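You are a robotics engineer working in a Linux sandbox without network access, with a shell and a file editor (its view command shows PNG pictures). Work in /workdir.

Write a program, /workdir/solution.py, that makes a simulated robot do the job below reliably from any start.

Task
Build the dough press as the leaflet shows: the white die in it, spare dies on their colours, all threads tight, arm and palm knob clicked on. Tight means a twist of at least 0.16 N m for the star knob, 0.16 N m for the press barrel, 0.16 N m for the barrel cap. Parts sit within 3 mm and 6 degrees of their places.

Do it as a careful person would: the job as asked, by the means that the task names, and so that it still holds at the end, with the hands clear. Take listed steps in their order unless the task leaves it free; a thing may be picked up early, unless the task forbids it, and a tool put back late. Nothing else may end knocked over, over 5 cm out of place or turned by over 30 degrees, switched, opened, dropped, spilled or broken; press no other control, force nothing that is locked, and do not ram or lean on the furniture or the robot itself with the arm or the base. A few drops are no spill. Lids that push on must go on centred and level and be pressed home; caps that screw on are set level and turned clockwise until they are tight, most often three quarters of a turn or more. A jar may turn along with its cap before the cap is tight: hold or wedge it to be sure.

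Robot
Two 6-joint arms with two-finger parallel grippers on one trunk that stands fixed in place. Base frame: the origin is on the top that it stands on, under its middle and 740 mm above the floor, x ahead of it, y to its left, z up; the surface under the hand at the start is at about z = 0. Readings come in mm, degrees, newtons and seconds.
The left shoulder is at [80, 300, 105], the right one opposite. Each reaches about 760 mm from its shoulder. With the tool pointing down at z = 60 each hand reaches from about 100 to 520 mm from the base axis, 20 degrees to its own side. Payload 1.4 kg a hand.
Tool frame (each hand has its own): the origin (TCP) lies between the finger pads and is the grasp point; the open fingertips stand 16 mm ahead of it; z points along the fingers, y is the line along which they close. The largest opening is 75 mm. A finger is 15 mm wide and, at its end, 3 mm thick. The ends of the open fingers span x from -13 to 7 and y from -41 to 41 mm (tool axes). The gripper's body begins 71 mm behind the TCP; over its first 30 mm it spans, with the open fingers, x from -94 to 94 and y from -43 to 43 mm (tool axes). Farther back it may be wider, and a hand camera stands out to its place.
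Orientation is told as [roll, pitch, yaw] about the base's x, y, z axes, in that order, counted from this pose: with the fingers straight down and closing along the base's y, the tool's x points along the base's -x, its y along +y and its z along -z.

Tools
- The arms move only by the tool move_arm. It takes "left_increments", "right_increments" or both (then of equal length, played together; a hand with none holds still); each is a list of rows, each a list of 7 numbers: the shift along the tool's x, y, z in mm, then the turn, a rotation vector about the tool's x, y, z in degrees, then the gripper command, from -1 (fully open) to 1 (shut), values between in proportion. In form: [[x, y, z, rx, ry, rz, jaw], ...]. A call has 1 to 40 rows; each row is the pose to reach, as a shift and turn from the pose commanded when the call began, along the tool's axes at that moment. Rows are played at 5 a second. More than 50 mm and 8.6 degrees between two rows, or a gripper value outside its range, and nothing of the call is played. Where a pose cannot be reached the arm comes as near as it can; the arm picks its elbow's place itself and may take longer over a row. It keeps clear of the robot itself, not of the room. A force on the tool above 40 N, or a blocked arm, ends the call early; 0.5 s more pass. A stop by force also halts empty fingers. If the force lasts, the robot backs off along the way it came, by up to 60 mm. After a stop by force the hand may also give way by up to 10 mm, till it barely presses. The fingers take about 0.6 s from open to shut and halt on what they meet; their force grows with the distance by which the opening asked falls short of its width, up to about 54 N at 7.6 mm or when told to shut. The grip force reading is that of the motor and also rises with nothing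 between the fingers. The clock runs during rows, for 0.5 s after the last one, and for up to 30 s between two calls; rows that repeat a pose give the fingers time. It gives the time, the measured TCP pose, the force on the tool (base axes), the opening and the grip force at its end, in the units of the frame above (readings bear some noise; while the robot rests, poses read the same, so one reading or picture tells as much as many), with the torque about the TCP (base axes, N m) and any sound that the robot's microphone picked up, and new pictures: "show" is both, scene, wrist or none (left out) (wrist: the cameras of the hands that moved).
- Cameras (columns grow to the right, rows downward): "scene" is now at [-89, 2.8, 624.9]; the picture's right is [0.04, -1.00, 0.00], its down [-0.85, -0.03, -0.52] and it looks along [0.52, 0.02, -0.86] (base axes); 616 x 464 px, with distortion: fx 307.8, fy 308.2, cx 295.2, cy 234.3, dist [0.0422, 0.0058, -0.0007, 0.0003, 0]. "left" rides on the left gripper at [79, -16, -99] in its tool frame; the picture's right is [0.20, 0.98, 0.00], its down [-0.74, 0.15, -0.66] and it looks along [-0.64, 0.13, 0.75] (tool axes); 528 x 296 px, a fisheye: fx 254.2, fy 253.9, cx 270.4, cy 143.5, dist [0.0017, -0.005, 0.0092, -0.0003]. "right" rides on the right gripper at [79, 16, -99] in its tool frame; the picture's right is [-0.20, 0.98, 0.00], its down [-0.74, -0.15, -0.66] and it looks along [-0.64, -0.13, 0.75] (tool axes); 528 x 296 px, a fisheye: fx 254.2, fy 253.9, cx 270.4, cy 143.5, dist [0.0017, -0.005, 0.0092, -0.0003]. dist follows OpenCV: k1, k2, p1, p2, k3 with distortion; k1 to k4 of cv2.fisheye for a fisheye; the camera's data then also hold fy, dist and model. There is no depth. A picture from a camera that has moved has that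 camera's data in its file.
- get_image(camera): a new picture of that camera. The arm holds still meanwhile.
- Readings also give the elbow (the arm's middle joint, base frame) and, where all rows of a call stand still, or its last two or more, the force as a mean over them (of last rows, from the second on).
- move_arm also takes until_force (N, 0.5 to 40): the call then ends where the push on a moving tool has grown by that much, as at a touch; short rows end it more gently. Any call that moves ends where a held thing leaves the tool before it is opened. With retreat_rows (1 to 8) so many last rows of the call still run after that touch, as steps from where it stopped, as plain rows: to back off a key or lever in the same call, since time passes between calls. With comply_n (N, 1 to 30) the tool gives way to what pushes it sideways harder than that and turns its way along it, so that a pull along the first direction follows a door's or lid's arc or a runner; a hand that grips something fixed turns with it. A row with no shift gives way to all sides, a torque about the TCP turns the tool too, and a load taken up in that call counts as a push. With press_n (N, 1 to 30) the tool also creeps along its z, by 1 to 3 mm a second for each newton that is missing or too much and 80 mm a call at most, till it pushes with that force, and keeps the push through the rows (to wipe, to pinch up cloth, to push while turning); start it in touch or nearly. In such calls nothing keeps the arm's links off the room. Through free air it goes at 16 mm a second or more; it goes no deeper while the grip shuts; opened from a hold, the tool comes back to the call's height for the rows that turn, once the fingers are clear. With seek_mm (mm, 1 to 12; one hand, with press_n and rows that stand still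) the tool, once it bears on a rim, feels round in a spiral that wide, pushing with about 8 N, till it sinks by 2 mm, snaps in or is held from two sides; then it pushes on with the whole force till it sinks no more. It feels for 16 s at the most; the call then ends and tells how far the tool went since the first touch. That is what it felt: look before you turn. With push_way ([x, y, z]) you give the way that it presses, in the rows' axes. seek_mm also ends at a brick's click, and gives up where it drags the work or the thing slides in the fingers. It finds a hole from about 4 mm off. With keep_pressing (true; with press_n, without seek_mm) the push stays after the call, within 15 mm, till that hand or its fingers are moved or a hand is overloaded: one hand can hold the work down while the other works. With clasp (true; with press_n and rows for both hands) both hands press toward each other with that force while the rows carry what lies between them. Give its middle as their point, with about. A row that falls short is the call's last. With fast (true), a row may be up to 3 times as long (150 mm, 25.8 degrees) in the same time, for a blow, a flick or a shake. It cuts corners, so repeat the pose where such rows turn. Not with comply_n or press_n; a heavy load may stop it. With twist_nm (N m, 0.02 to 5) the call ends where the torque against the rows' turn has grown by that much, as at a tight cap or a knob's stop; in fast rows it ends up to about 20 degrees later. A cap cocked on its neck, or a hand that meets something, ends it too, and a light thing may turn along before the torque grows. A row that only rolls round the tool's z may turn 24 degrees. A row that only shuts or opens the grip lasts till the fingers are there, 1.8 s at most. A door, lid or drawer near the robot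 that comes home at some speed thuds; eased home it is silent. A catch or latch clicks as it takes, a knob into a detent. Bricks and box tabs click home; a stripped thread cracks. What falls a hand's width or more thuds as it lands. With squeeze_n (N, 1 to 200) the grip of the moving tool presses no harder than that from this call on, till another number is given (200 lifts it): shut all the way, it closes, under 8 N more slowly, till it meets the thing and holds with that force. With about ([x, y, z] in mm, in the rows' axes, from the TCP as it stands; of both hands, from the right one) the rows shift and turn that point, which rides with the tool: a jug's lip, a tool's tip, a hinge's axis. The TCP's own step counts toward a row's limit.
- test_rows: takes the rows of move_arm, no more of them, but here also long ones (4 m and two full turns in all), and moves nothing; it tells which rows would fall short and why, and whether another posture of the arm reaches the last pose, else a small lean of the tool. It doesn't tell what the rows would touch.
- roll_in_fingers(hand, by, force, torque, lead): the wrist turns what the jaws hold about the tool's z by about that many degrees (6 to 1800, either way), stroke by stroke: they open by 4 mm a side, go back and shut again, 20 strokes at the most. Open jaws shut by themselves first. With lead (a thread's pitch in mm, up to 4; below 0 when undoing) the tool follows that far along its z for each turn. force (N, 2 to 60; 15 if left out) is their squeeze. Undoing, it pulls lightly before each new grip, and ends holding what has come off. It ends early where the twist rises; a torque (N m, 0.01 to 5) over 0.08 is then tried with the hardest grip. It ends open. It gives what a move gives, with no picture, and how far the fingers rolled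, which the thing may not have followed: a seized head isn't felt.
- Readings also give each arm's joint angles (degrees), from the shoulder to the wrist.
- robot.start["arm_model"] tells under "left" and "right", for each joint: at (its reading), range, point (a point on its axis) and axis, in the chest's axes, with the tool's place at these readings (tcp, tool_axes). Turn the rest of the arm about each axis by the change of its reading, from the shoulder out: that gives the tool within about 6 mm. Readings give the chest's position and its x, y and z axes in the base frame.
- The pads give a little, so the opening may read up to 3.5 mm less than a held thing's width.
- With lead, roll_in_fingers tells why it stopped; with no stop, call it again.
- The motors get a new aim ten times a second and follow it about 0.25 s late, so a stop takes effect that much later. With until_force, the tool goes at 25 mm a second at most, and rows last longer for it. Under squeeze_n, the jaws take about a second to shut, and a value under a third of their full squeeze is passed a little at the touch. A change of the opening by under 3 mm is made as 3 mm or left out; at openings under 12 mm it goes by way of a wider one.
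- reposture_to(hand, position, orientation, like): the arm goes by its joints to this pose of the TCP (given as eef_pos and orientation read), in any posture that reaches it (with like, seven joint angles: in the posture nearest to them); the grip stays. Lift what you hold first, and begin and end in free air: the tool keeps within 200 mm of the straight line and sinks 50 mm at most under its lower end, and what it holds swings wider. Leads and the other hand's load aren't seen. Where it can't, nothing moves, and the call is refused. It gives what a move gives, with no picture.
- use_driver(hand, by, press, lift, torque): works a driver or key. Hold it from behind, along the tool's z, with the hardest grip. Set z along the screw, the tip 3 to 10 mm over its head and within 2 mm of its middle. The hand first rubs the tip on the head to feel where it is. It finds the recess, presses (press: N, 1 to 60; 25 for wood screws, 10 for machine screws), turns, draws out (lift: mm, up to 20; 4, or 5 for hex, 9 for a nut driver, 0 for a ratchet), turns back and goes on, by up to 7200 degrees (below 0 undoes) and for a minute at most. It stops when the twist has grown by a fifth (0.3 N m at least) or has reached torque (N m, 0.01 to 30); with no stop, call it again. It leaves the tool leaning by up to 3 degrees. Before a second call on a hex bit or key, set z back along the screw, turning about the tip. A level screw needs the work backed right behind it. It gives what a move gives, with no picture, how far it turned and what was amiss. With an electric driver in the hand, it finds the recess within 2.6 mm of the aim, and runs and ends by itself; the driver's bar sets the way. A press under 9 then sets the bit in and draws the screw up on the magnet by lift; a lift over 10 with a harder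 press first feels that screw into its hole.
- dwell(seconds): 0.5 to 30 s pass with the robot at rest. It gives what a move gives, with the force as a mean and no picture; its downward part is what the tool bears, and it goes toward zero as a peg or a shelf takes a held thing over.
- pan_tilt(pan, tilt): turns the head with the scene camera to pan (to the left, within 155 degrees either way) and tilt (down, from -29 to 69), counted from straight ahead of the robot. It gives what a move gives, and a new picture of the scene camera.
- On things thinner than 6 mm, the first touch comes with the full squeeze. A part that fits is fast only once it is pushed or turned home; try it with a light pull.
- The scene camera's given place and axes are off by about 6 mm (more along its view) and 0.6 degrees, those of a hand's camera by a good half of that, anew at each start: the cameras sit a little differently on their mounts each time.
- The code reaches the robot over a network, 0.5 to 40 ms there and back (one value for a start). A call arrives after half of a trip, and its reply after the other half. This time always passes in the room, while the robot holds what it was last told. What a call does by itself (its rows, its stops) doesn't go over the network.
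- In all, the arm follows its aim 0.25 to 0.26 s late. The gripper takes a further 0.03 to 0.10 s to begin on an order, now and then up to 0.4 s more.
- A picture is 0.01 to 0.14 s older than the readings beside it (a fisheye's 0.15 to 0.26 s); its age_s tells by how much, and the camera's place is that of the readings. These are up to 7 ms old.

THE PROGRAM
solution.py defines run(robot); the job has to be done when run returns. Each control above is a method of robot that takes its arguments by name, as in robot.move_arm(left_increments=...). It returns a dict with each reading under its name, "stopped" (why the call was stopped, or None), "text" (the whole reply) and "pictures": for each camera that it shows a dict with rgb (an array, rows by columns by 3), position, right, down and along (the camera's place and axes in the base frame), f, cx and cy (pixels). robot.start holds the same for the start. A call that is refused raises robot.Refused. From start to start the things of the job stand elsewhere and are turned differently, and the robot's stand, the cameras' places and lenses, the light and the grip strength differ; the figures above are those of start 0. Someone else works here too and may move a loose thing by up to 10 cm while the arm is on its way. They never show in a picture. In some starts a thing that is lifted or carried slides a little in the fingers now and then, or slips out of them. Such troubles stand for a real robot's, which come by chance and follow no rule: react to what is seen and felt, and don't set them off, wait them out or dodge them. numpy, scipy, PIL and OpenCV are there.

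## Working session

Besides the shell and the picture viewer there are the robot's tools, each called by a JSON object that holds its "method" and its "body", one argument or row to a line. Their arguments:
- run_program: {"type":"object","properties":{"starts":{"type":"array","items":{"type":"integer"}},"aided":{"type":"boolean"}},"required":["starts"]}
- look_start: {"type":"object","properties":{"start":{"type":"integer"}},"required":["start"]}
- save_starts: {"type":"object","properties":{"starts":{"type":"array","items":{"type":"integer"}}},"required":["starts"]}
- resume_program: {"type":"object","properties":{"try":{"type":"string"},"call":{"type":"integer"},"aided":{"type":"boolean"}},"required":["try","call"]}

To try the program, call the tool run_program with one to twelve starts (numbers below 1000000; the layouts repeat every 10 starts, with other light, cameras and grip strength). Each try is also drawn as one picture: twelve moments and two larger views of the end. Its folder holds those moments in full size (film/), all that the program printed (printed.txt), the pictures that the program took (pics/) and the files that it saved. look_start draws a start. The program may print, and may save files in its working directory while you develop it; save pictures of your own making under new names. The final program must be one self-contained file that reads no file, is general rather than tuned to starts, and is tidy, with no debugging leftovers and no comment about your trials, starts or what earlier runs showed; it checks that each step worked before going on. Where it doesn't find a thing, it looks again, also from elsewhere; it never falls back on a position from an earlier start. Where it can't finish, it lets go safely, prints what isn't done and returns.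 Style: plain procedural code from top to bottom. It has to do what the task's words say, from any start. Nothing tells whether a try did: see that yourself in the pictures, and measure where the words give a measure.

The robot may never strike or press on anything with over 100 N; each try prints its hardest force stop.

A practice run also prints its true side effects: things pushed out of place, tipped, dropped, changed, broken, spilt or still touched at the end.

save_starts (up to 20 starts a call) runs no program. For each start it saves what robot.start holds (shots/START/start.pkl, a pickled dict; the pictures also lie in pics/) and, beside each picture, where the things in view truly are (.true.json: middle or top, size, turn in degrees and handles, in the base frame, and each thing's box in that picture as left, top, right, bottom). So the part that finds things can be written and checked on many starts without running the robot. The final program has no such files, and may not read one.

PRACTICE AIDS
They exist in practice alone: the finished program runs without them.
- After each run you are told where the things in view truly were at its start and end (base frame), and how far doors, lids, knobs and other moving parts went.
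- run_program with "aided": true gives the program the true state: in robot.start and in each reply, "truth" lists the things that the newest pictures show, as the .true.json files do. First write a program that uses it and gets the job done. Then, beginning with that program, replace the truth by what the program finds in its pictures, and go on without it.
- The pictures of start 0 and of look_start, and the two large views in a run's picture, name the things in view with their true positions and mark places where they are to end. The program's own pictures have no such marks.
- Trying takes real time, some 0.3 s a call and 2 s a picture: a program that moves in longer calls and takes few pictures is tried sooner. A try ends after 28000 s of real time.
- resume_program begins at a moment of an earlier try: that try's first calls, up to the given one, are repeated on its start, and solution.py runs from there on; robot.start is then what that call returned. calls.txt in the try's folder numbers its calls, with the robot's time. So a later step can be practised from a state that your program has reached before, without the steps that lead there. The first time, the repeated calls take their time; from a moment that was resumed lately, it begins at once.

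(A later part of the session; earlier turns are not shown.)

```bash
cd /workdir; cat src/30_vision.py src/40_belief.py
```

```text
# ---------------------------------------------------------------- matching shapes with pictures
# Here a pose T is that of a shape in the camera's frame, and its uncertainty that of a twist in the shape's own frame.

def project(picture, points):
    k = picture['dist']
    if picture['model'] == 'fisheye':
        r = np.maximum(np.hypot(points[..., 0], points[..., 1]), 1e-9)
        a = np.arctan2(r, points[..., 2])
        scale = a * (1 + a ** 2 * (k[0] + a ** 2 * (k[1] + a ** 2 * (k[2] + a ** 2 * k[3])))) / r
        x, y = points[..., 0] * scale, points[..., 1] * scale
    else:
        depth = np.maximum(points[..., 2], 1e-3)
        x, y = points[..., 0] / depth, points[..., 1] / depth
        r = np.minimum(x * x + y * y, 9.0)
        scale = 1 + r * (k[0] + r * (k[1] + r * k[4]))
        x, y = x * scale + 2 * k[2] * x * y + k[3] * (r + 2 * x * x), y * scale + 2 * k[3] * x * y + k[2] * (r + 2 * y * y)
    return np.stack([picture['f'] * x + picture['cx'], picture['fy'] * y + picture['cy']], -1)


def in_frame(picture, pixels):
    height, width = picture['rgb'].shape[:2]
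    inside = ((pixels > 4) & (pixels < (width - 5, height - 5))).all(-1)
    if picture['model'] == 'fisheye':
        inside &= norm(pixels - (picture['cx'], picture['cy']), axis=-1) < 1.03 * picture['f']
    return inside


def edge_points(form, T):
    """The shape's edge points, those on roundings moved to the outline as the camera sees it."""
    points, ways, radius = form['edges'][:, :3], form['edges'][:, 3:6], form['edges'][:, 6:7]
    sight = inv(T)[:3, 3] - points
    sight -= ways * (sight * ways).sum(1, keepdims=True)
    c = np.clip(radius / (norm(sight, axis=1, keepdims=True) + 1e-9), -1, 1)
    return points + radius * (unit(sight) * c + np.cross(ways, unit(sight)) * np.sqrt(1 - c * c))


def unhidden(points, others):
    """Which points (in the camera's frame) none of the other shapes hides."""
    free = np.ones(len(points), bool)
    for form, T, grown in others:
        middle = apply(T, form['middle'][None])[0]
        near = np.flatnonzero(free & (norm(np.cross(unit(points), middle), axis=1) < form['size'] + grown))
        if len(near):
            free[near] = ~blocked(form['solids'], apply(inv(T), points[near]), inv(T)[:3, 3], grown)
    return free


def shaded(eye, points, centres, radii):
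    """Which points the balls hide from the eye."""
    way, off = (points - eye)[..., None, :], centres - eye[..., None, :]
    along = np.clip((off * way).sum(-1) / (way * way).sum(-1), 0, 1)
    return (norm(along[..., None] * way - off, axis=-1) < radii).any(-1)


def visible(picture, form, T, others):
    points = apply(T, edge_points(form, T))
    index = np.flatnonzero(in_frame(picture, project(picture, points)) & (points[:, 2] > 10))
    index = index[~shaded(np.zeros(3), points[index], *picture['arms'])]
    return index[unhidden(points[index], [(form, T, -0.15)] * form['hides itself'] + others)]


def edge_normals(picture, form, T, index):
    points = edge_points(form, T)[index]
    pixels = project(picture, apply(T, points))
    way = unit(project(picture, apply(T, points + 0.2 * form['edges'][index, 3:6])) - pixels)
    return points, pixels, np.c_[-way[:, 1], way[:, 0]]


def prepare(picture):
    """Adds to a picture its brightness and colour channels and the strength of its edges in eight directions."""
    smooth = cv2.GaussianBlur(picture['rgb'].astype(np.float32), (0, 0), 0.6)
    channels = smooth @ np.array([[0.33, 0.34, 0.33], [1, -1, 0], [0.5, 0.5, -1]], np.float32).T
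    level = cv2.GaussianBlur(channels[..., 0], (0, 0), 2.5) + 25
    gx, gy = (cv2.Sobel(channels, -1, k, 1 - k, scale=1 / 8) / level[..., None] for k in (1, 0))
    even, odd = (gx * gx - gy * gy).sum(-1), 2 * (gx * gy).sum(-1)
    power = np.hypot(even, odd) + 1e-9
    ridges = [power / (power + FAINT ** 2) * (0.5 + 0.5 * (even * np.cos(a) + odd * np.sin(a)) / power) ** 4
              for a in np.arange(8, dtype=np.float32) * np.pi / 4]
    return {**picture, 'smooth': smooth, 'channels': channels, 'level': level, 'ridges': {0: np.array(ridges)}}


def ridge_maps(picture, width):
    if width not in picture['ridges']:
        disc = cv2.getStructuringElement(cv2.MORPH_ELLIPSE, (int(width) | 1,) * 2)
        maps = np.array([cv2.GaussianBlur(cv2.dilate(m, disc), (0, 0), 0.7 * width) for m in picture['ridges'][0]])
        picture['ridges'][width] = maps - 0.6 * maps.mean(0)
    return picture['ridges'][width]


def search(picture, form, T, cov, others, count):
    """The poses around T whose edges fall best on the picture's, by random search from coarse to fine."""
    index = visible(picture, form, T, others)
    if len(index) < 12:
        return []
    index = index[::max(1, len(index) // 90)]
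    points, pixels, normals = edge_normals(picture, form, T, index)
    facing = np.round(angle(normals[:, 1], normals[:, 0]) / 22.5).astype(int) % 8
    weights = form['edges'][index, 7] / form['edges'][index, 7].sum()
    root = np.linalg.cholesky(cov + 1e-8 * np.eye(6))
    random = np.random.default_rng(0)

    def seen_at(draws):
        return project(picture, apply(T @ twist(draws @ root.T), points))

    def merit(draws, width):
        at = np.clip(np.round(seen_at(draws)), 0, np.array(picture['level'].shape[::-1]) - 1).astype(int)
        return ridge_maps(picture, width)[facing, at[..., 1], at[..., 0]] @ weights - 0.002 * (draws ** 2).sum(1)

    draws = random.normal(size=(count, 6))
    wander = np.sqrt(((seen_at(draws[:40]) - pixels) ** 2).sum(-1).mean()) + 1e-6
    widths = [w for w in (6, 4, 2.5, 1.5, 1) if w <= max(1.5, wander / 2.5)]
    draws = draws[np.argsort(-merit(draws, widths[0]))[:12]]
    for width in widths:
        for _ in range(3):
            steps = random.normal(size=(len(draws), 20, 6)) * random.uniform(0.3, 1.3, (len(draws), 20, 1))
            steps[:, 0] = 0
            tries = draws[:, None] + steps * min(0.7, 1.3 * width / wander)
            merits = merit(tries.reshape(-1, 6), width).reshape(len(draws), -1)
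            draws = tries[np.arange(len(draws)), merits.argmax(1)]
        draws = draws[np.argsort(-merits.max(1))[:max(3, len(draws) * 2 // 3)]]
    return list(T @ twist(draws[:2] @ root.T))


FAINT = 0.04
ACROSS = np.arange(-6, 6.01, 0.5)


def nearest_edges(picture, pixels, normals, reach):
    """For each pixel, how far along its normal the picture has an edge, and how clear that is."""
    profiles = 0
    for k in (-1, 0, 1):
        at = (pixels + k * normals[:, ::-1] * (1, -1))[:, None] + normals[:, None] * ACROSS[:, None]
        profiles += cv2.remap(picture['channels'], at.astype(np.float32), None, cv2.INTER_CUBIC, borderMode=cv2.BORDER_REPLICATE)
    level = cv2.remap(picture['level'], pixels[:, None].astype(np.float32), None, cv2.INTER_LINEAR, borderMode=cv2.BORDER_REPLICATE)
    slope = norm(profiles[:, 2:] - profiles[:, :-2], axis=-1) / (3 * level)
    before, here, after = slope[:, :-2], slope[:, 1:-1], slope[:, 2:]
    peak = (here >= before) & (here > after)
    offset = ACROSS[2:-2] + 0.25 * peak * (before - after) / np.minimum(before - 2 * here + after, -1e-6)
    clear = peak * here ** 2 / (here ** 2 + FAINT ** 2)
    best = np.arange(len(pixels)), (clear * np.sqrt(here) * np.exp(-0.5 * (offset / reach) ** 2)).argmax(1)
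    return offset[best], clear[best]


def refine(picture, form, T, expected, cov, others):
    """Draws the shape's edges on to the picture's; gives the pose, how well it matches and what it tells."""
    prior = inv(cov + 1e-8 * np.eye(6))
    for k, reach in enumerate((2.5, 2.0, 1.5, 1.2, 1.0, 0.8, 0.8)):
        if k in (0, 3):
            index = visible(picture, form, T, others)
            if len(index) < 12:
                return None
        points, pixels, normals = edge_normals(picture, form, T, index)
        offset, clear = nearest_edges(picture, pixels, normals, reach)
        slopes = np.stack([((project(picture, apply(T, points + 0.01 * e)) - pixels) * normals).sum(1) * 100 for e in np.eye(3)], 1)
        slopes = np.c_[slopes, np.radians(np.cross(points, slopes))]
        weights = form['edges'][index, 7]
        trusted = slopes.T * (weights * clear / (1 + (offset / (0.7 * reach)) ** 2) ** 2 / 0.5)
        information, pull = trusted @ slopes, trusted @ offset
        away = untwist(inv(expected) @ T)
        step = np.linalg.solve(information + prior, pull - prior @ away)
        T = T @ twist(step)
    hits = clear * np.exp(-0.5 * (offset / 0.8) ** 2)
    return {'pose': T, 'information': information, 'pull': pull - information @ step, 'match': hits @ weights / weights.sum(),
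            'amount': weights.sum(), 'strain': away @ prior @ away, 'pixels': pixels, 'hits': hits}


def fit(picture, form, T, cov, others, count=800):
    fits = [refine(picture, form, start, T, cov, others) for start in search(picture, form, T, cov, others, count) + [T]]
    return max(filter(None, fits), key=lambda f: f['match'] * f['amount'] ** 0.3 * (1 - 0.004 * f['strain']), default=None)


# ---------------------------------------------------------------- what is known
# One Kalman filter holds the arms' errors and the poses of cameras and things. Each pose is given in the frame of
# what the thing is on (None: the table), and has six rows of the covariance.

BENDS = np.array([0, 0, 0, 0, 0, 0, 0, 0.8, 0.8, 3, 4, 0, -0.22, -0.04, -0.03, -0.04, -0.14, -0.12])
BEND_DOUBT = np.array([2, 1.5, 1.5, 2, 2, 2.5, 0, 1, 1, 2, 2, 0, 0.05, 0.03, 0.03, 0.04, 0.04, 0.04])
WOBBLE = spread(0.5, 0.18)
MOUNT = spread((2.5, 2.5, 4.5), 0.35)
NUDGED = spread((3, 3, 0.2), (0.2, 0.2, 3))
SLID = spread(4, 5)


def new_rows(cov):
    """Adds rows to the filter and returns their slice."""
    n = len(JOB['cov'])
    JOB['cov'] = np.pad(JOB['cov'], (0, len(cov)))
    JOB['cov'][n:, n:] = cov
    return slice(n, n + len(cov))


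def believe(name, pose, cov, on=None):
    """Sets where a thing is, and forgets what was known of it."""
    rows = JOB['things'][name]['rows'] if name in JOB['things'] else new_rows(cov)
    JOB['cov'][rows] = JOB['cov'][:, rows] = 0
    JOB['cov'][rows, rows] = cov
    JOB['things'][name] = {'pose': pose, 'on': on, 'rows': rows}


def doubt(name, cov):
    rows = JOB['things'][name]['rows']
    JOB['cov'][rows, rows] += cov


def read_pose(hand):
    reading = JOB['reading']
    roll, pitch, yaw = reading[hand + '_orientation']
    return shift(*reading[hand + '_eef_pos']) @ turn('z', yaw) @ turn('y', pitch) @ turn('x', roll) @ DOWN


def given_pose(picture):
    T = shift(*picture['position'])
    left, _, right = np.linalg.svd(np.array([picture['right'], picture['down'], picture['along']]).T)
    T[:3, :3] = left @ right
    return T


def bend_terms(hand, q, strain):
    """What a joint's true angle differs from its motor's by: an offset, sag under the hand's weight, and play."""
    return np.c_[np.eye(6), np.diag(joint_twists(hand, q)[1]), np.diag(np.tanh(np.broadcast_to(strain, 6) / 0.4))]


def posture(hand):
    """The true joint angles."""
    arm = JOB[hand]
    return arm['motors'] + bend_terms(hand, arm['motors'], arm['command'] - arm['motors']) @ arm['bends'] - 0.08 * arm['push']


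def locate(name):
    """A thing's pose, and the twist by which each row of the filter moves it."""
    if name is None:
        return np.eye(4), np.zeros((6, len(JOB['cov'])))
    thing = JOB['things'][name]
    T, slopes = locate(thing['on'])
    if name in SIDE:
        arm, q = JOB[name], posture(name)
        slopes[:, arm['rows']] = adjoint(T) @ joint_twists(name, q)[0] @ bend_terms(name, q, arm['command'] - arm['motors'])
        T = T @ forward(name, q)
    T = T @ thing['pose']
    slopes[:, thing['rows']] += adjoint(T)
    return T, slopes


def where(name):
    if name is None:
        return np.eye(4)
    thing = JOB['things'][name]
    return where(thing['on']) @ (forward(name, posture(name)) @ thing['pose'] if name in SIDE else thing['pose'])


def relative(name, to):
    """A thing's pose in another's frame, the slopes of that pose, and its uncertainty."""
    (T, slopes), (base, base_slopes) = locate(name), locate(to)
    slopes = adjoint(inv(T)) @ (slopes - base_slopes)
    return inv(base) @ T, slopes, slopes @ JOB['cov'] @ slopes.T


def learn(name, to, measured, information, pull=np.zeros(6)):
    """Takes in a measurement of a thing's pose in another's frame."""
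    change = np.zeros(len(JOB['cov']))
    for _ in range(2):
        T, slopes, cov = relative(name, to)
        gain = JOB['cov'] @ slopes.T @ inv(np.eye(6) + information @ cov)
        step = gain @ (information @ (untwist(inv(T) @ measured) + slopes @ change) + pull) - change
        change += step
        for thing in JOB['things'].values():
            thing['pose'] = thing['pose'] @ twist(step[thing['rows']])
        for hand in SIDE:
            JOB[hand]['bends'] = JOB[hand]['bends'] + step[JOB[hand]['rows']]
    cov = JOB['cov'] - gain @ information @ slopes @ JOB['cov']
    JOB['cov'] = (cov + cov.T) / 2


def learn_fit(name, camera, found, coarseness=1.0):
    """Takes in a fit, allowing for what the shapes and pictures are off by."""
    T, middle = found['pose'], form_of(name)['middle']
    far = norm(apply(T, middle[None])) / 150
    carry = adjoint(shift(*middle))
    floor = carry @ spread(0.15 * far * coarseness, 0.15 * coarseness) @ carry.T
    sight = np.r_[unit(middle - inv(T)[:3, 3]), 0, 0, 0]
    soften = inv(np.eye(6) + found['information'] @ (floor + np.outer(sight, sight) * (0.6 * far * coarseness) ** 2))
    learn(name, camera, T, soften @ found['information'], soften @ found['pull'])


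def fade_wobble(hand):
    """The part of the tool's error that no term explains holds only near the posture in which it was seen."""
    arm, tool = JOB[hand], JOB['things'][hand]
    keep = 0.97 * np.exp(-norm(arm['motors'] - arm['seen at']) / 30)
    arm['seen at'] = arm['motors']
    tool['pose'] = twist(keep * untwist(tool['pose']))
    JOB['cov'][tool['rows']] *= keep
    JOB['cov'][:, tool['rows']] *= keep
    doubt(hand, (1 - keep ** 2) * WOBBLE)


def forget_bends(hand, share):
    rows = JOB[hand]['rows']
    JOB['cov'][rows, rows] += np.diag(share * BEND_DOUBT) ** 2


def form_of(name):
    return hand_shape(JOB['reading'][name + '_opening']) if name in SIDE else SHAPES[name]


def known_things():
    return [name for name in SHAPES if not lost(name)]


def covers(eye, but):
    """The shapes that may hide a thing from a camera at this pose."""
    return [(form_of(name), inv(eye) @ where(name), 1.5 if name in SIDE else -0.3)
            for name in known_things() + list(SIDE) if name not in (*but, *FLAT)] + [(TRUNK, inv(eye), 0)]


def start_belief():
    JOB.update({'cov': np.zeros((0, 0)), 'things': {}, 'wood': {}, 'last': {}, 'not at': {}, 'tries': 0, 'done': [],
                'walls': np.array([620.0, 600.0]), 'napkin': np.array([[-5000.0, 0.0]])})
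    for name in SHAPES:
        believe(name, NOWHERE, spread(0, 0))
    for hand in SIDE:
        motors = inverse(hand, read_pose(hand))
        JOB[hand] = {'motors': motors, 'command': motors, 'seen at': motors, 'bends': BENDS, 'sag': np.zeros(6),
                     'rows': new_rows(np.diag(BEND_DOUBT ** 2)), 'opening': 75.0, 'adrift': True, 'push': np.zeros(6)}
        foot = adjoint(shift(60, 300 * SIDE[hand]))
        believe(hand + ' foot', np.eye(4), foot @ spread((1, 1, 2), (0.6, 0.6, 0)) @ foot.T)
        believe(hand, np.eye(4), WOBBLE, hand + ' foot')
        believe(hand + ' camera', inv(read_pose(hand)) @ given_pose(JOB['reading']['pictures'][hand]), MOUNT, hand)
    believe('head', np.eye(4), spread(0, 0))
    believe('scene camera', np.eye(4), spread((5, 5, 9), 0.6), 'head')
```

```bash
cd /workdir; cat src/45_look.py src/47_find.py
```

```text
# ---------------------------------------------------------------- looking

def arm_shade(hand, count):
    """The first so many balls that cover an arm, in the base frame."""
    centres, radii = arm_balls(hand, posture(hand), 0)
    return apply(where(hand + ' foot'), centres[:count]), radii[:count]


def take_in(camera, picture):
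    if camera in SIDE:
        fade_wobble(camera)
    else:
        JOB['things']['head']['pose'] = given_pose(picture)
    centres, radii = map(np.concatenate, zip(*(arm_shade(hand, LINKS if hand == camera else BULK) for hand in SIDE)))
    return {**prepare(picture), 'camera': camera + ' camera', 'arms': (apply(inv(where(camera + ' camera')), centres), radii)}


def look(camera):
    return take_in(camera, act('get_image', camera=camera)['pictures'][camera])


def match(name, picture, leeway):
    """Fits a thing's shape to a picture near where it is believed to be."""
    T, _, cov = relative(name, picture['camera'])
    return fit(picture, form_of(name), T, 2 * cov + leeway + spread(0.7, 0.5), covers(where(picture['camera']), [name]))


def spot(name, picture, leeways=(0,), least=0.5):
    """Corrects the belief by a picture, allowing in turn for these movements of the thing.

    Tells whether the thing is seen there; None if it is out of sight.
    """
    for leeway in leeways:
        found = match(name, picture, leeway)
        if not found or found['amount'] < 15:
            return None
        if found['match'] > least and found['strain'] < 20:
            doubt(name, leeway)
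            learn_fit(name, picture['camera'], found)
            return True
    return False


def watch(hand, point, subjects, beside=None, near=190):
    """Brings a hand's camera to where it sees a point between its fingers; best from the side of a camera beside it.

    Tells whether it found such a place.
    """
    turns, slants, rolls, ranges = (a.ravel() for a in np.meshgrid(
        np.arange(0, 360, 12), (25, 40, 55, 70, 84), (-80, -40, 0, 40, 80), near * np.array([1, 1.25, 1.6])))
    mount = JOB['things'][hand + ' camera']['pose']
    poses = (shift(*point) @ turn('z', turns) @ turn('y', -slants) @ DOWN @ turn('z', rolls) @ shift(z=-ranges)
             @ turn('x', 7 * SIDE[hand]) @ turn('y', 28) @ shift(*-mount[:3, 3]))
    q = joints_for(hand, poses)
    able = slack(hand, q) > 3
    q, eyes, ranges = q[able], poses[able] @ mount, ranges[able]
    sights, gaps = unit(point - eyes[:, :3, 3]), room(hand, q, 75)
    costs = ranges / 50 + (q[:, 5] / 90) ** 2 + (np.maximum(45 - gaps, 0) / 8) ** 2
    marks = point + ring(24, 0)[::6, :3]
    costs += 12 * shaded(eyes[:, None, :3, 3], marks, *arm_shade(other_hand(hand), None)).mean(1)
    if beside:
        costs += 5 * (sights @ unit(point - where(beside)[:3, 3])) ** 2 + 2 * sights[:, 2] ** 2
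    best = [i for i in np.argsort(costs) if gaps[i] > 22][:25]
    if not best:
        return False
    hidden = [1 - unhidden(apply(inv(eye), marks), covers(eye, [*subjects, *SIDE])).mean() for eye in eyes[best]]
    JOB[hand]['opening'] = 75.0
    travel(hand, q[best[np.argmin(costs[best] + 12 * np.array(hidden))]], 3)
    return True


# ---------------------------------------------------------------- finding things
# A tint is log(red / green), log(blue / green) and log(brightness), less those of the table's wood.

def dots(r, z, x=0.0, y=0.0, count=8):
    a = np.arange(count) * 2 * np.pi / count
    return np.c_[x + r * np.cos(a), y + r * np.sin(a), np.full(count, z)]


TINTS = {'red': ((0.68, 0.18, -0.38), (0.14, 0.13, 0.4)), 'yellow': ((0.07, -0.83, -0.35), (0.1, 0.26, 0.5)),
         'green': ((-0.76, -0.19, -0.45), (0.15, 0.12, 0.4)), 'blue': ((-0.58, 0.78, -0.38), (0.14, 0.13, 0.4)),
         'white': ((-0.17, 0.28, 0.28), (0.06, 0.08, 0.3)), 'orange': ((0.44, -0.44, -0.35), (0.11, 0.18, 0.4)),
         'steel': ((-0.18, 0.29, -0.25), (0.07, 0.09, 0.4)), 'black': ((-0.16, 0.29, -0.85), (0.08, 0.12, 0.3)),
         'brass': ((0.15, -0.95, -0.55), (0.15, 0.3, 0.7)), 'neck': ((0.02, -0.25, -0.4), (0.1, 0.3, 0.45)),
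         'wood': ((0.03, 0.0, -0.15), (0.07, 0.09, 0.4)), 'pale wood': ((-0.03, 0.03, 0.15), (0.05, 0.07, 0.35)),
         'dark wood': ((0.085, 0.02, -0.36), (0.035, 0.07, 0.22)), 'napkin': ((-0.36, 0.06, -0.4), (0.11, 0.11, 0.5))}
PATCHES = {**{name: {name[:-4]: np.r_[dots(18, 12), dots(8, 12, count=4)]} for name in [*POCKETS, 'white die']},
           'stand': {'white': np.array([(x, y, 16) for x in (-122, -80, -20, 70, 122) for y in (-5, 62)]),
                     **{name[:-4]: dots(8, 12, x, POCKET_ROW, 3) for name, x in POCKETS.items()}},
           'leaflet': {'white': np.array([(134 * f - 96, y, 265 * f) for f in (0.03, 0.3, 0.6, 0.9) for y in (-203, -60, 100, 203)])},
           **dict.fromkeys(['left board', 'right board'], {'dark wood': outline(corners(112, 112), 8, gap=40)[:, :3]}),
           'cleaning pin': {'orange': line((0, 0, 26), (0, 0, 60), gap=5)[:, :3]}, 'drip cup': {'steel': np.r_[dots(16, 33), dots(6, 33, count=3)]},
           'press arm': {'white': np.array([(x, y, 11) for x in (-11, 20, 34, 48) for y in (-5, 5)]), 'neck': dots(24, 19, 90)},
           'star knob': {'black': dots(11, 19)}, 'barrel': {'brass': np.r_[dots(22, 6, count=6), dots(20, 43, count=5), dots(20, 78, count=6)]},
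           'plunger': {'white': dots(16, 10)}, 'barrel cap': {'brass': np.r_[dots(25, 14), dots(14, 16, count=4)]},
           'palm knob': {'pale wood': np.r_[dots(13, 30), dots(4, 33, count=3)]}}
FIXTURES = ('stand', 'leaflet', 'left board', 'right board')
ON_THE_LEFT = ('left board', *POCKETS, 'white die', 'cleaning pin', 'drip cup')
TABLE = np.array([[-70.0, -540.0], [660.0, 730.0]])
NOWHERE = shift(-5000)


def lost(name):
    return where(name)[0, 3] < -2000


def support(x, y):
    """The height of the surface at a place, and how far the nearest board's edge is."""
    out = [abs(apply(inv(where(name)), np.stack([x, y, 0 * x], -1))[..., :2]).max(-1) - 125 for name in FIXTURES[2:]]
    return 8.0 * (np.min(out, 0) < 0), abs(np.array(out)).min(0)


def ground(picture):
    """For every third pixel, the point of the table behind it, and whether no arm or known thing is in the way."""
    eye = where(picture['camera'])
    if 'rays' not in picture:
        pixels = np.stack(np.meshgrid(*(np.arange(1.0, n, 3) for n in picture['level'].shape[::-1])), -1)
        lens = np.array([[picture['f'], 0, picture['cx']], [0, picture['fy'], picture['cy']], [0, 0, 1]])
        model = cv2.fisheye if picture['model'] == 'fisheye' else cv2
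        rays = model.undistortPoints(pixels.reshape(-1, 1, 2), lens, np.array(picture['dist'], float))[:, 0]
        picture['rays'] = np.c_[rays, np.ones(len(rays))], in_frame(picture, pixels)
    rays, usable = picture['rays']
    points = rays * ((eye[2, 3] - 9) / np.maximum(-rays @ eye[2, :3], 1e-3))[:, None]
    placed = apply(eye, points)
    free = usable.ravel() & (abs(placed[:, :2] - TABLE.mean(0)) < (TABLE[1] - TABLE[0]) / 2 + 300).all(1)
    free[free] = ~shaded(np.zeros(3), points[free], *picture['arms'])
    free[free] = unhidden(points[free], covers(eye, []))
    return placed.reshape(*usable.shape, 3), free.reshape(usable.shape)


def tints_of(picture):
    """Each pixel's tint, and whether it may show a thing that is not yet known."""
    points, free = ground(picture)
    logs = np.log(picture['smooth'] + 6) @ np.array([[1, -1, 0], [0, -1, 1], [1 / 3] * 3], np.float32).T
    bare = free & (abs(points[..., :2] - (300, 50)) < (260, 500)).all(-1)
    if bare.sum() > 1500:
        on_board = support(*points[bare][:, :2].T)[0][:, None] > 0
        JOB['wood'][picture['camera']] = np.median(logs[1::3, 1::3][bare] - on_board * TINTS['dark wood'][0], 0)
    free = cv2.resize(free.astype(np.float32), None, fx=3, fy=3)
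    return logs - JOB['wood'].get(picture['camera'], (0.26, -0.43, 4.67)), np.pad(free, (0, 2))[:logs.shape[0], :logs.shape[1]]


def likeness(tints, colour):
    """How like a colour each pixel is, and how unlike the table."""
    own, table = (1 / (1 + (((tints - TINTS[c][0]) / TINTS[c][1]) ** 2).sum(-1) ** 2 / 16) for c in (colour, 'wood'))
    return own if 'wood' in colour else own * own / (own + table)


def colour_merit(name, picture, maps, free, poses):
    """How well the thing's colours are seen where these poses put them, and how little of the first is seen around."""
    def share(values, points):
        at = np.round(project(picture, points)).astype(int)
        u, v = np.clip(at[..., 0], 0, free.shape[1] - 1), np.clip(at[..., 1], 0, free.shape[0] - 1)
        weights = free[v, u] * (points[..., 2] > 0)
        return (values[v, u] * weights).sum(-1) / np.maximum(weights.sum(-1), 0.6 * weights.shape[-1])

    T, form, patches = inv(where(picture['camera'])) @ poses, SHAPES[name], PATCHES[name]
    inner = np.mean([share(maps[colour], apply(T, points)) for colour, points in patches.items()], 0)
    if name in FIXTURES:
        halo = apply(T, (form['edges'][::len(form['edges']) // 20, :3] - form['middle']) * 1.12 + form['middle'])
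    else:
        halo = apply(T, next(iter(patches.values())).mean(0)[None]) + dots(min(form['size'], 50) + 8, 0, count=12)
    return inner, share(maps[next(iter(patches))], halo) * (name != 'stand')


def resting_poses(name):
    """The ways in which a thing may lie, its middle over the origin."""
    form, poses = SHAPES[name], []
    for tilt in (0, 93) if name == 'barrel' else (0,):
        T = turn('y', tilt) @ shift(*-form['middle'])
        T = shift(z=-apply(T, form['edges'][:, :3])[:, 2].min()) @ T if tilt else shift(*-form['middle'][:2])
        headings = (np.arange(-135, -44, 7.5) if name == 'stand' else np.arange(-16, 17, 8) if name in FIXTURES
                    else np.arange(0, 360, 15) if tilt or name == 'press arm' else [0])
        poses += list(turn('z', np.array(headings)) @ T)
    return np.array(poses)


def resting_doubt(name, pose):
    """How far from a guessed pose a thing may lie; at a board's edge it may lean."""
    middle, size = SHAPES[name]['middle'], SHAPES[name]['size']
    centre = apply(pose, middle[None])[0]
    if name in FIXTURES:
        cov = spread((9, 9, 0.3), (0.15, 0.15, 3))
    else:
        leaning = support(*centre[:2])[1] < size
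        heading = 18 if name == 'star knob' else 7
        cov = spread((4, 4, 3), (9, 9, heading)) if leaning else spread((4, 4, 0.7), (1.5, 1.5, heading))
    carry = adjoint(inv(pose) @ shift(*centre))
    return carry @ cov @ carry.T


def come_to_rest(name, pose, eye):
    """Slides a seen pose along the line of sight till the thing rests, flat or leaning on a board's edge; gives its doubt too."""
    form = SHAPES[name]
    centre = apply(pose, form['middle'][None])[0]
    way, tilt = angle(pose[1, 2], pose[0, 2]), lean(pose)
    level = turn('z', way) @ turn('y', 93 * (tilt > 50) - tilt) @ turn('z', -way) @ shift(*-centre) @ pose
    ways, tilts = np.meshgrid(np.arange(0, 360, 10), np.arange(0, 33, 1.5))
    tries = turn('z', ways) @ turn('y', tilts) @ turn('z', -ways) @ level
    points = apply(tries, form['edges'][::2, :3]) - (0, 0, form['edges'][:, 2].min())
    for _ in range(3):
        heights = (support(points[..., 0] + centre[0], points[..., 1] + centre[1])[0] - points[..., 2]).max(-1) + 0.01 * tilts
        heights[np.cumsum(heights > heights[0, 0] + 0.3, 0) > 0] = np.inf
        centre = centre + (centre - eye) * (heights.min() - centre[2]) / (centre - eye)[2]
    best = np.unravel_index(heights.argmin(), heights.shape)
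    slant = 7 if support(*centre[:2])[1] < 9 else 3 if tilts[best] else 1
    carry = adjoint(inv(tries[best]))
    return shift(*centre) @ tries[best], carry @ spread((50, 50, 0.5 + slant / 4), (slant, slant, 18)) @ carry.T


def clearance(points, but=None):
    """How far points are from the robot's feet and the known things that stand on the table or the boards."""
    gaps = distance(TRUNK['solids'], points)
    for name in known_things():
        if name not in (but, *FLAT):
            gaps = np.minimum(gaps, distance(SHAPES[name]['solids'], apply(inv(where(name)), points)))
    return gaps


def middle_of(name):
    return apply(where(name), SHAPES[name]['middle'][None])[0]


def expected(name):
    """Where a lost thing is looked for first: where it last was, or else on its side of the stand."""
    if name in JOB['last'] or name == 'stand':
        return JOB['last'].get(name, TABLE.mean(0))
    return middle_of('stand')[:2] + ((280, 0) if name == 'leaflet' else (20, 290 if name in ON_THE_LEFT else -290))


def lose(name):
    if not lost(name):
        JOB['last'][name] = middle_of(name)[:2]
    believe(name, NOWHERE, spread(0, 0))


def sightings(name, picture, tints, free):
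    """Fits of a lost thing at the places where its colours are, each with its merit."""
    form, eye, rests = SHAPES[name], where(picture['camera']), resting_poses(name)
    maps = {colour: likeness(tints, colour) for colour in PATCHES[name]}
    if name == 'palm knob':
        grey = picture['channels'][..., 0] + 6
        around = cv2.medianBlur(np.minimum(grey, 255).astype(np.uint8), 31 if picture['camera'] == 'scene camera' else 81)
        maps['pale wood'] *= np.clip((grey / around - 1.02) / 0.1, 0, 1)
    low, high = expected(name) + [[-170], [170]] if name in FIXTURES else TABLE
    gap = 10 if name in FIXTURES else 5
    x, y = (a.ravel() for a in np.mgrid[low[0]:high[0]:gap, low[1]:high[1]:gap])
    places = shift(x, y, support(x, y)[0] * (name not in FIXTURES))
    if name not in FIXTURES:
        glow = cv2.dilate(cv2.blur(next(iter(maps.values())) * free, (3, 3)), np.ones((21, 21)))
        at = project(picture, apply(inv(eye), places[:, :3, 3] + form['middle'] * (0, 0, 0.7)))
        at = np.clip(at, 0, np.array(free.shape[::-1]) - 1).astype(int)
        places = places[(glow[at[:, 1], at[:, 0]] > 0.25) & (clearance(places[:, :3, 3] + (0, 0, 4)) > 8)]
    if not len(places):
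        return []
    merits = np.array([np.subtract(*colour_merit(name, picture, maps, free, places @ rest)) for rest in rests])
    least, found = max(0.12, 0.4 * merits.max()), []
    for _ in range(3 if name in FIXTURES else 6):
        k, i = np.unravel_index(merits.argmax(), merits.shape)
        if merits[k, i] < least:
            break
        merits[:, norm((places - places[i])[:, :2, 3], axis=1) < max(25, 0.45 * form['size'])] = 0
        for heading in (0, 180) if name == 'barrel' and k else (0,):
            guess = places[i] @ turn('z', heading) @ rests[k]
            believe(name, guess, resting_doubt(name, guess))
            seen = match(name, picture, 0)
            if seen:
                inner, outer = colour_merit(name, picture, maps, free, eye @ seen['pose'])
                whole = unhidden(apply(seen['pose'], edge_points(form, seen['pose'])), [(form, seen['pose'], -0.15)]) @ form['edges'][:, 7]
                place = places[i, :3, 3] + (0, 0, 4)
                merit = (seen['match'] * np.sqrt(max(inner - 0.7 * outer, 0)) * (seen['amount'] / whole) ** 0.3
                         / (1 + (norm(place[:2] - expected(name)) / 520) ** 4)
                         * 0.7 ** sum(norm(place[:2] - other) < 20 for other in JOB['not at'].get(name, [])))
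                found.append({**seen, 'name': name, 'guess': guess, 'place': place, 'merit': merit})
    believe(name, NOWHERE, spread(0, 0))
    return found


def scan(picture, names):
    """Looks for those of the things that are lost all over a picture; the best sightings take their places first."""
    names = [name for name in names if lost(name)]
    if not names:
        return
    tints, free = tints_of(picture)
    for seen in sorted((seen for name in names for seen in sightings(name, picture, tints, free)), key=lambda seen: -seen['merit']):
        name, eye = seen['name'], where(picture['camera'])
        points = apply(eye @ seen['pose'], SHAPES[name]['edges'][::4, :3])
        if seen['merit'] > 0.44 and lost(name) and (name in FIXTURES or min(clearance(points).min() + 7, clearance(seen['place'][None])[0] - 12) > 0):
            if name in (*FIXTURES, 'cleaning pin'):
                believe(name, seen['guess'], resting_doubt(name, seen['guess']) + spread((50, 50, 0), (0, 0, 10)))
            else:
                believe(name, *come_to_rest(name, eye @ seen['pose'], eye[:3, 3]))
            learn_fit(name, picture['camera'], seen, 1 if name in FIXTURES else 2)
    if lost('holder') and not lost('cleaning pin'):
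        believe('holder', shift(*middle_of('cleaning pin')[:2]), spread(0, 0))


def chart(picture):
    """Notes where the table ends at the walls, and what the checked napkin covers."""
    tints, unknown = tints_of(picture)
    points, free = ground(picture)
    wood = np.maximum(likeness(tints, 'wood'), likeness(tints, 'dark wood'))[1::3, 1::3]
    for k, middle in enumerate((-280, 340)):
        strip = free & (abs(points[..., 1 - k] - middle) < 110) & (points[..., k] > 420)
        order = np.argsort(points[strip][:, k])
        if len(order) > 40:
            JOB['walls'][k] = points[strip][order[np.cumsum(wood[strip][order] - 0.5).argmax()], k]
    x, y = np.mgrid[TABLE[0, 0]:JOB['walls'][0]:5, TABLE[0, 1]:JOB['walls'][1]:5]
    at = project(picture, apply(inv(where(picture['camera'])), np.stack([x, y, 0 * x + 15], -1)))
    cloth = cv2.remap(cv2.blur(likeness(tints, 'napkin') * unknown, (3, 3)), at.astype(np.float32), None, cv2.INTER_LINEAR) > 0.5
    cloth = cv2.morphologyEx(cloth.astype(np.uint8), cv2.MORPH_OPEN, np.ones((3, 3)))
    cloth = cv2.morphologyEx(cloth, cv2.MORPH_CLOSE, cv2.getStructuringElement(cv2.MORPH_ELLIPSE, (11, 11)))
    labels = cv2.connectedComponents(cloth)[1]
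    areas = np.bincount(labels.ravel(), cloth.ravel())
    if areas.max() > 100:
        JOB['napkin'] = np.stack([x, y], -1)[labels == areas.argmax()]


def napkin_gap(points):
    return cKDTree(JOB['napkin']).query(points[..., :2])[0]
```

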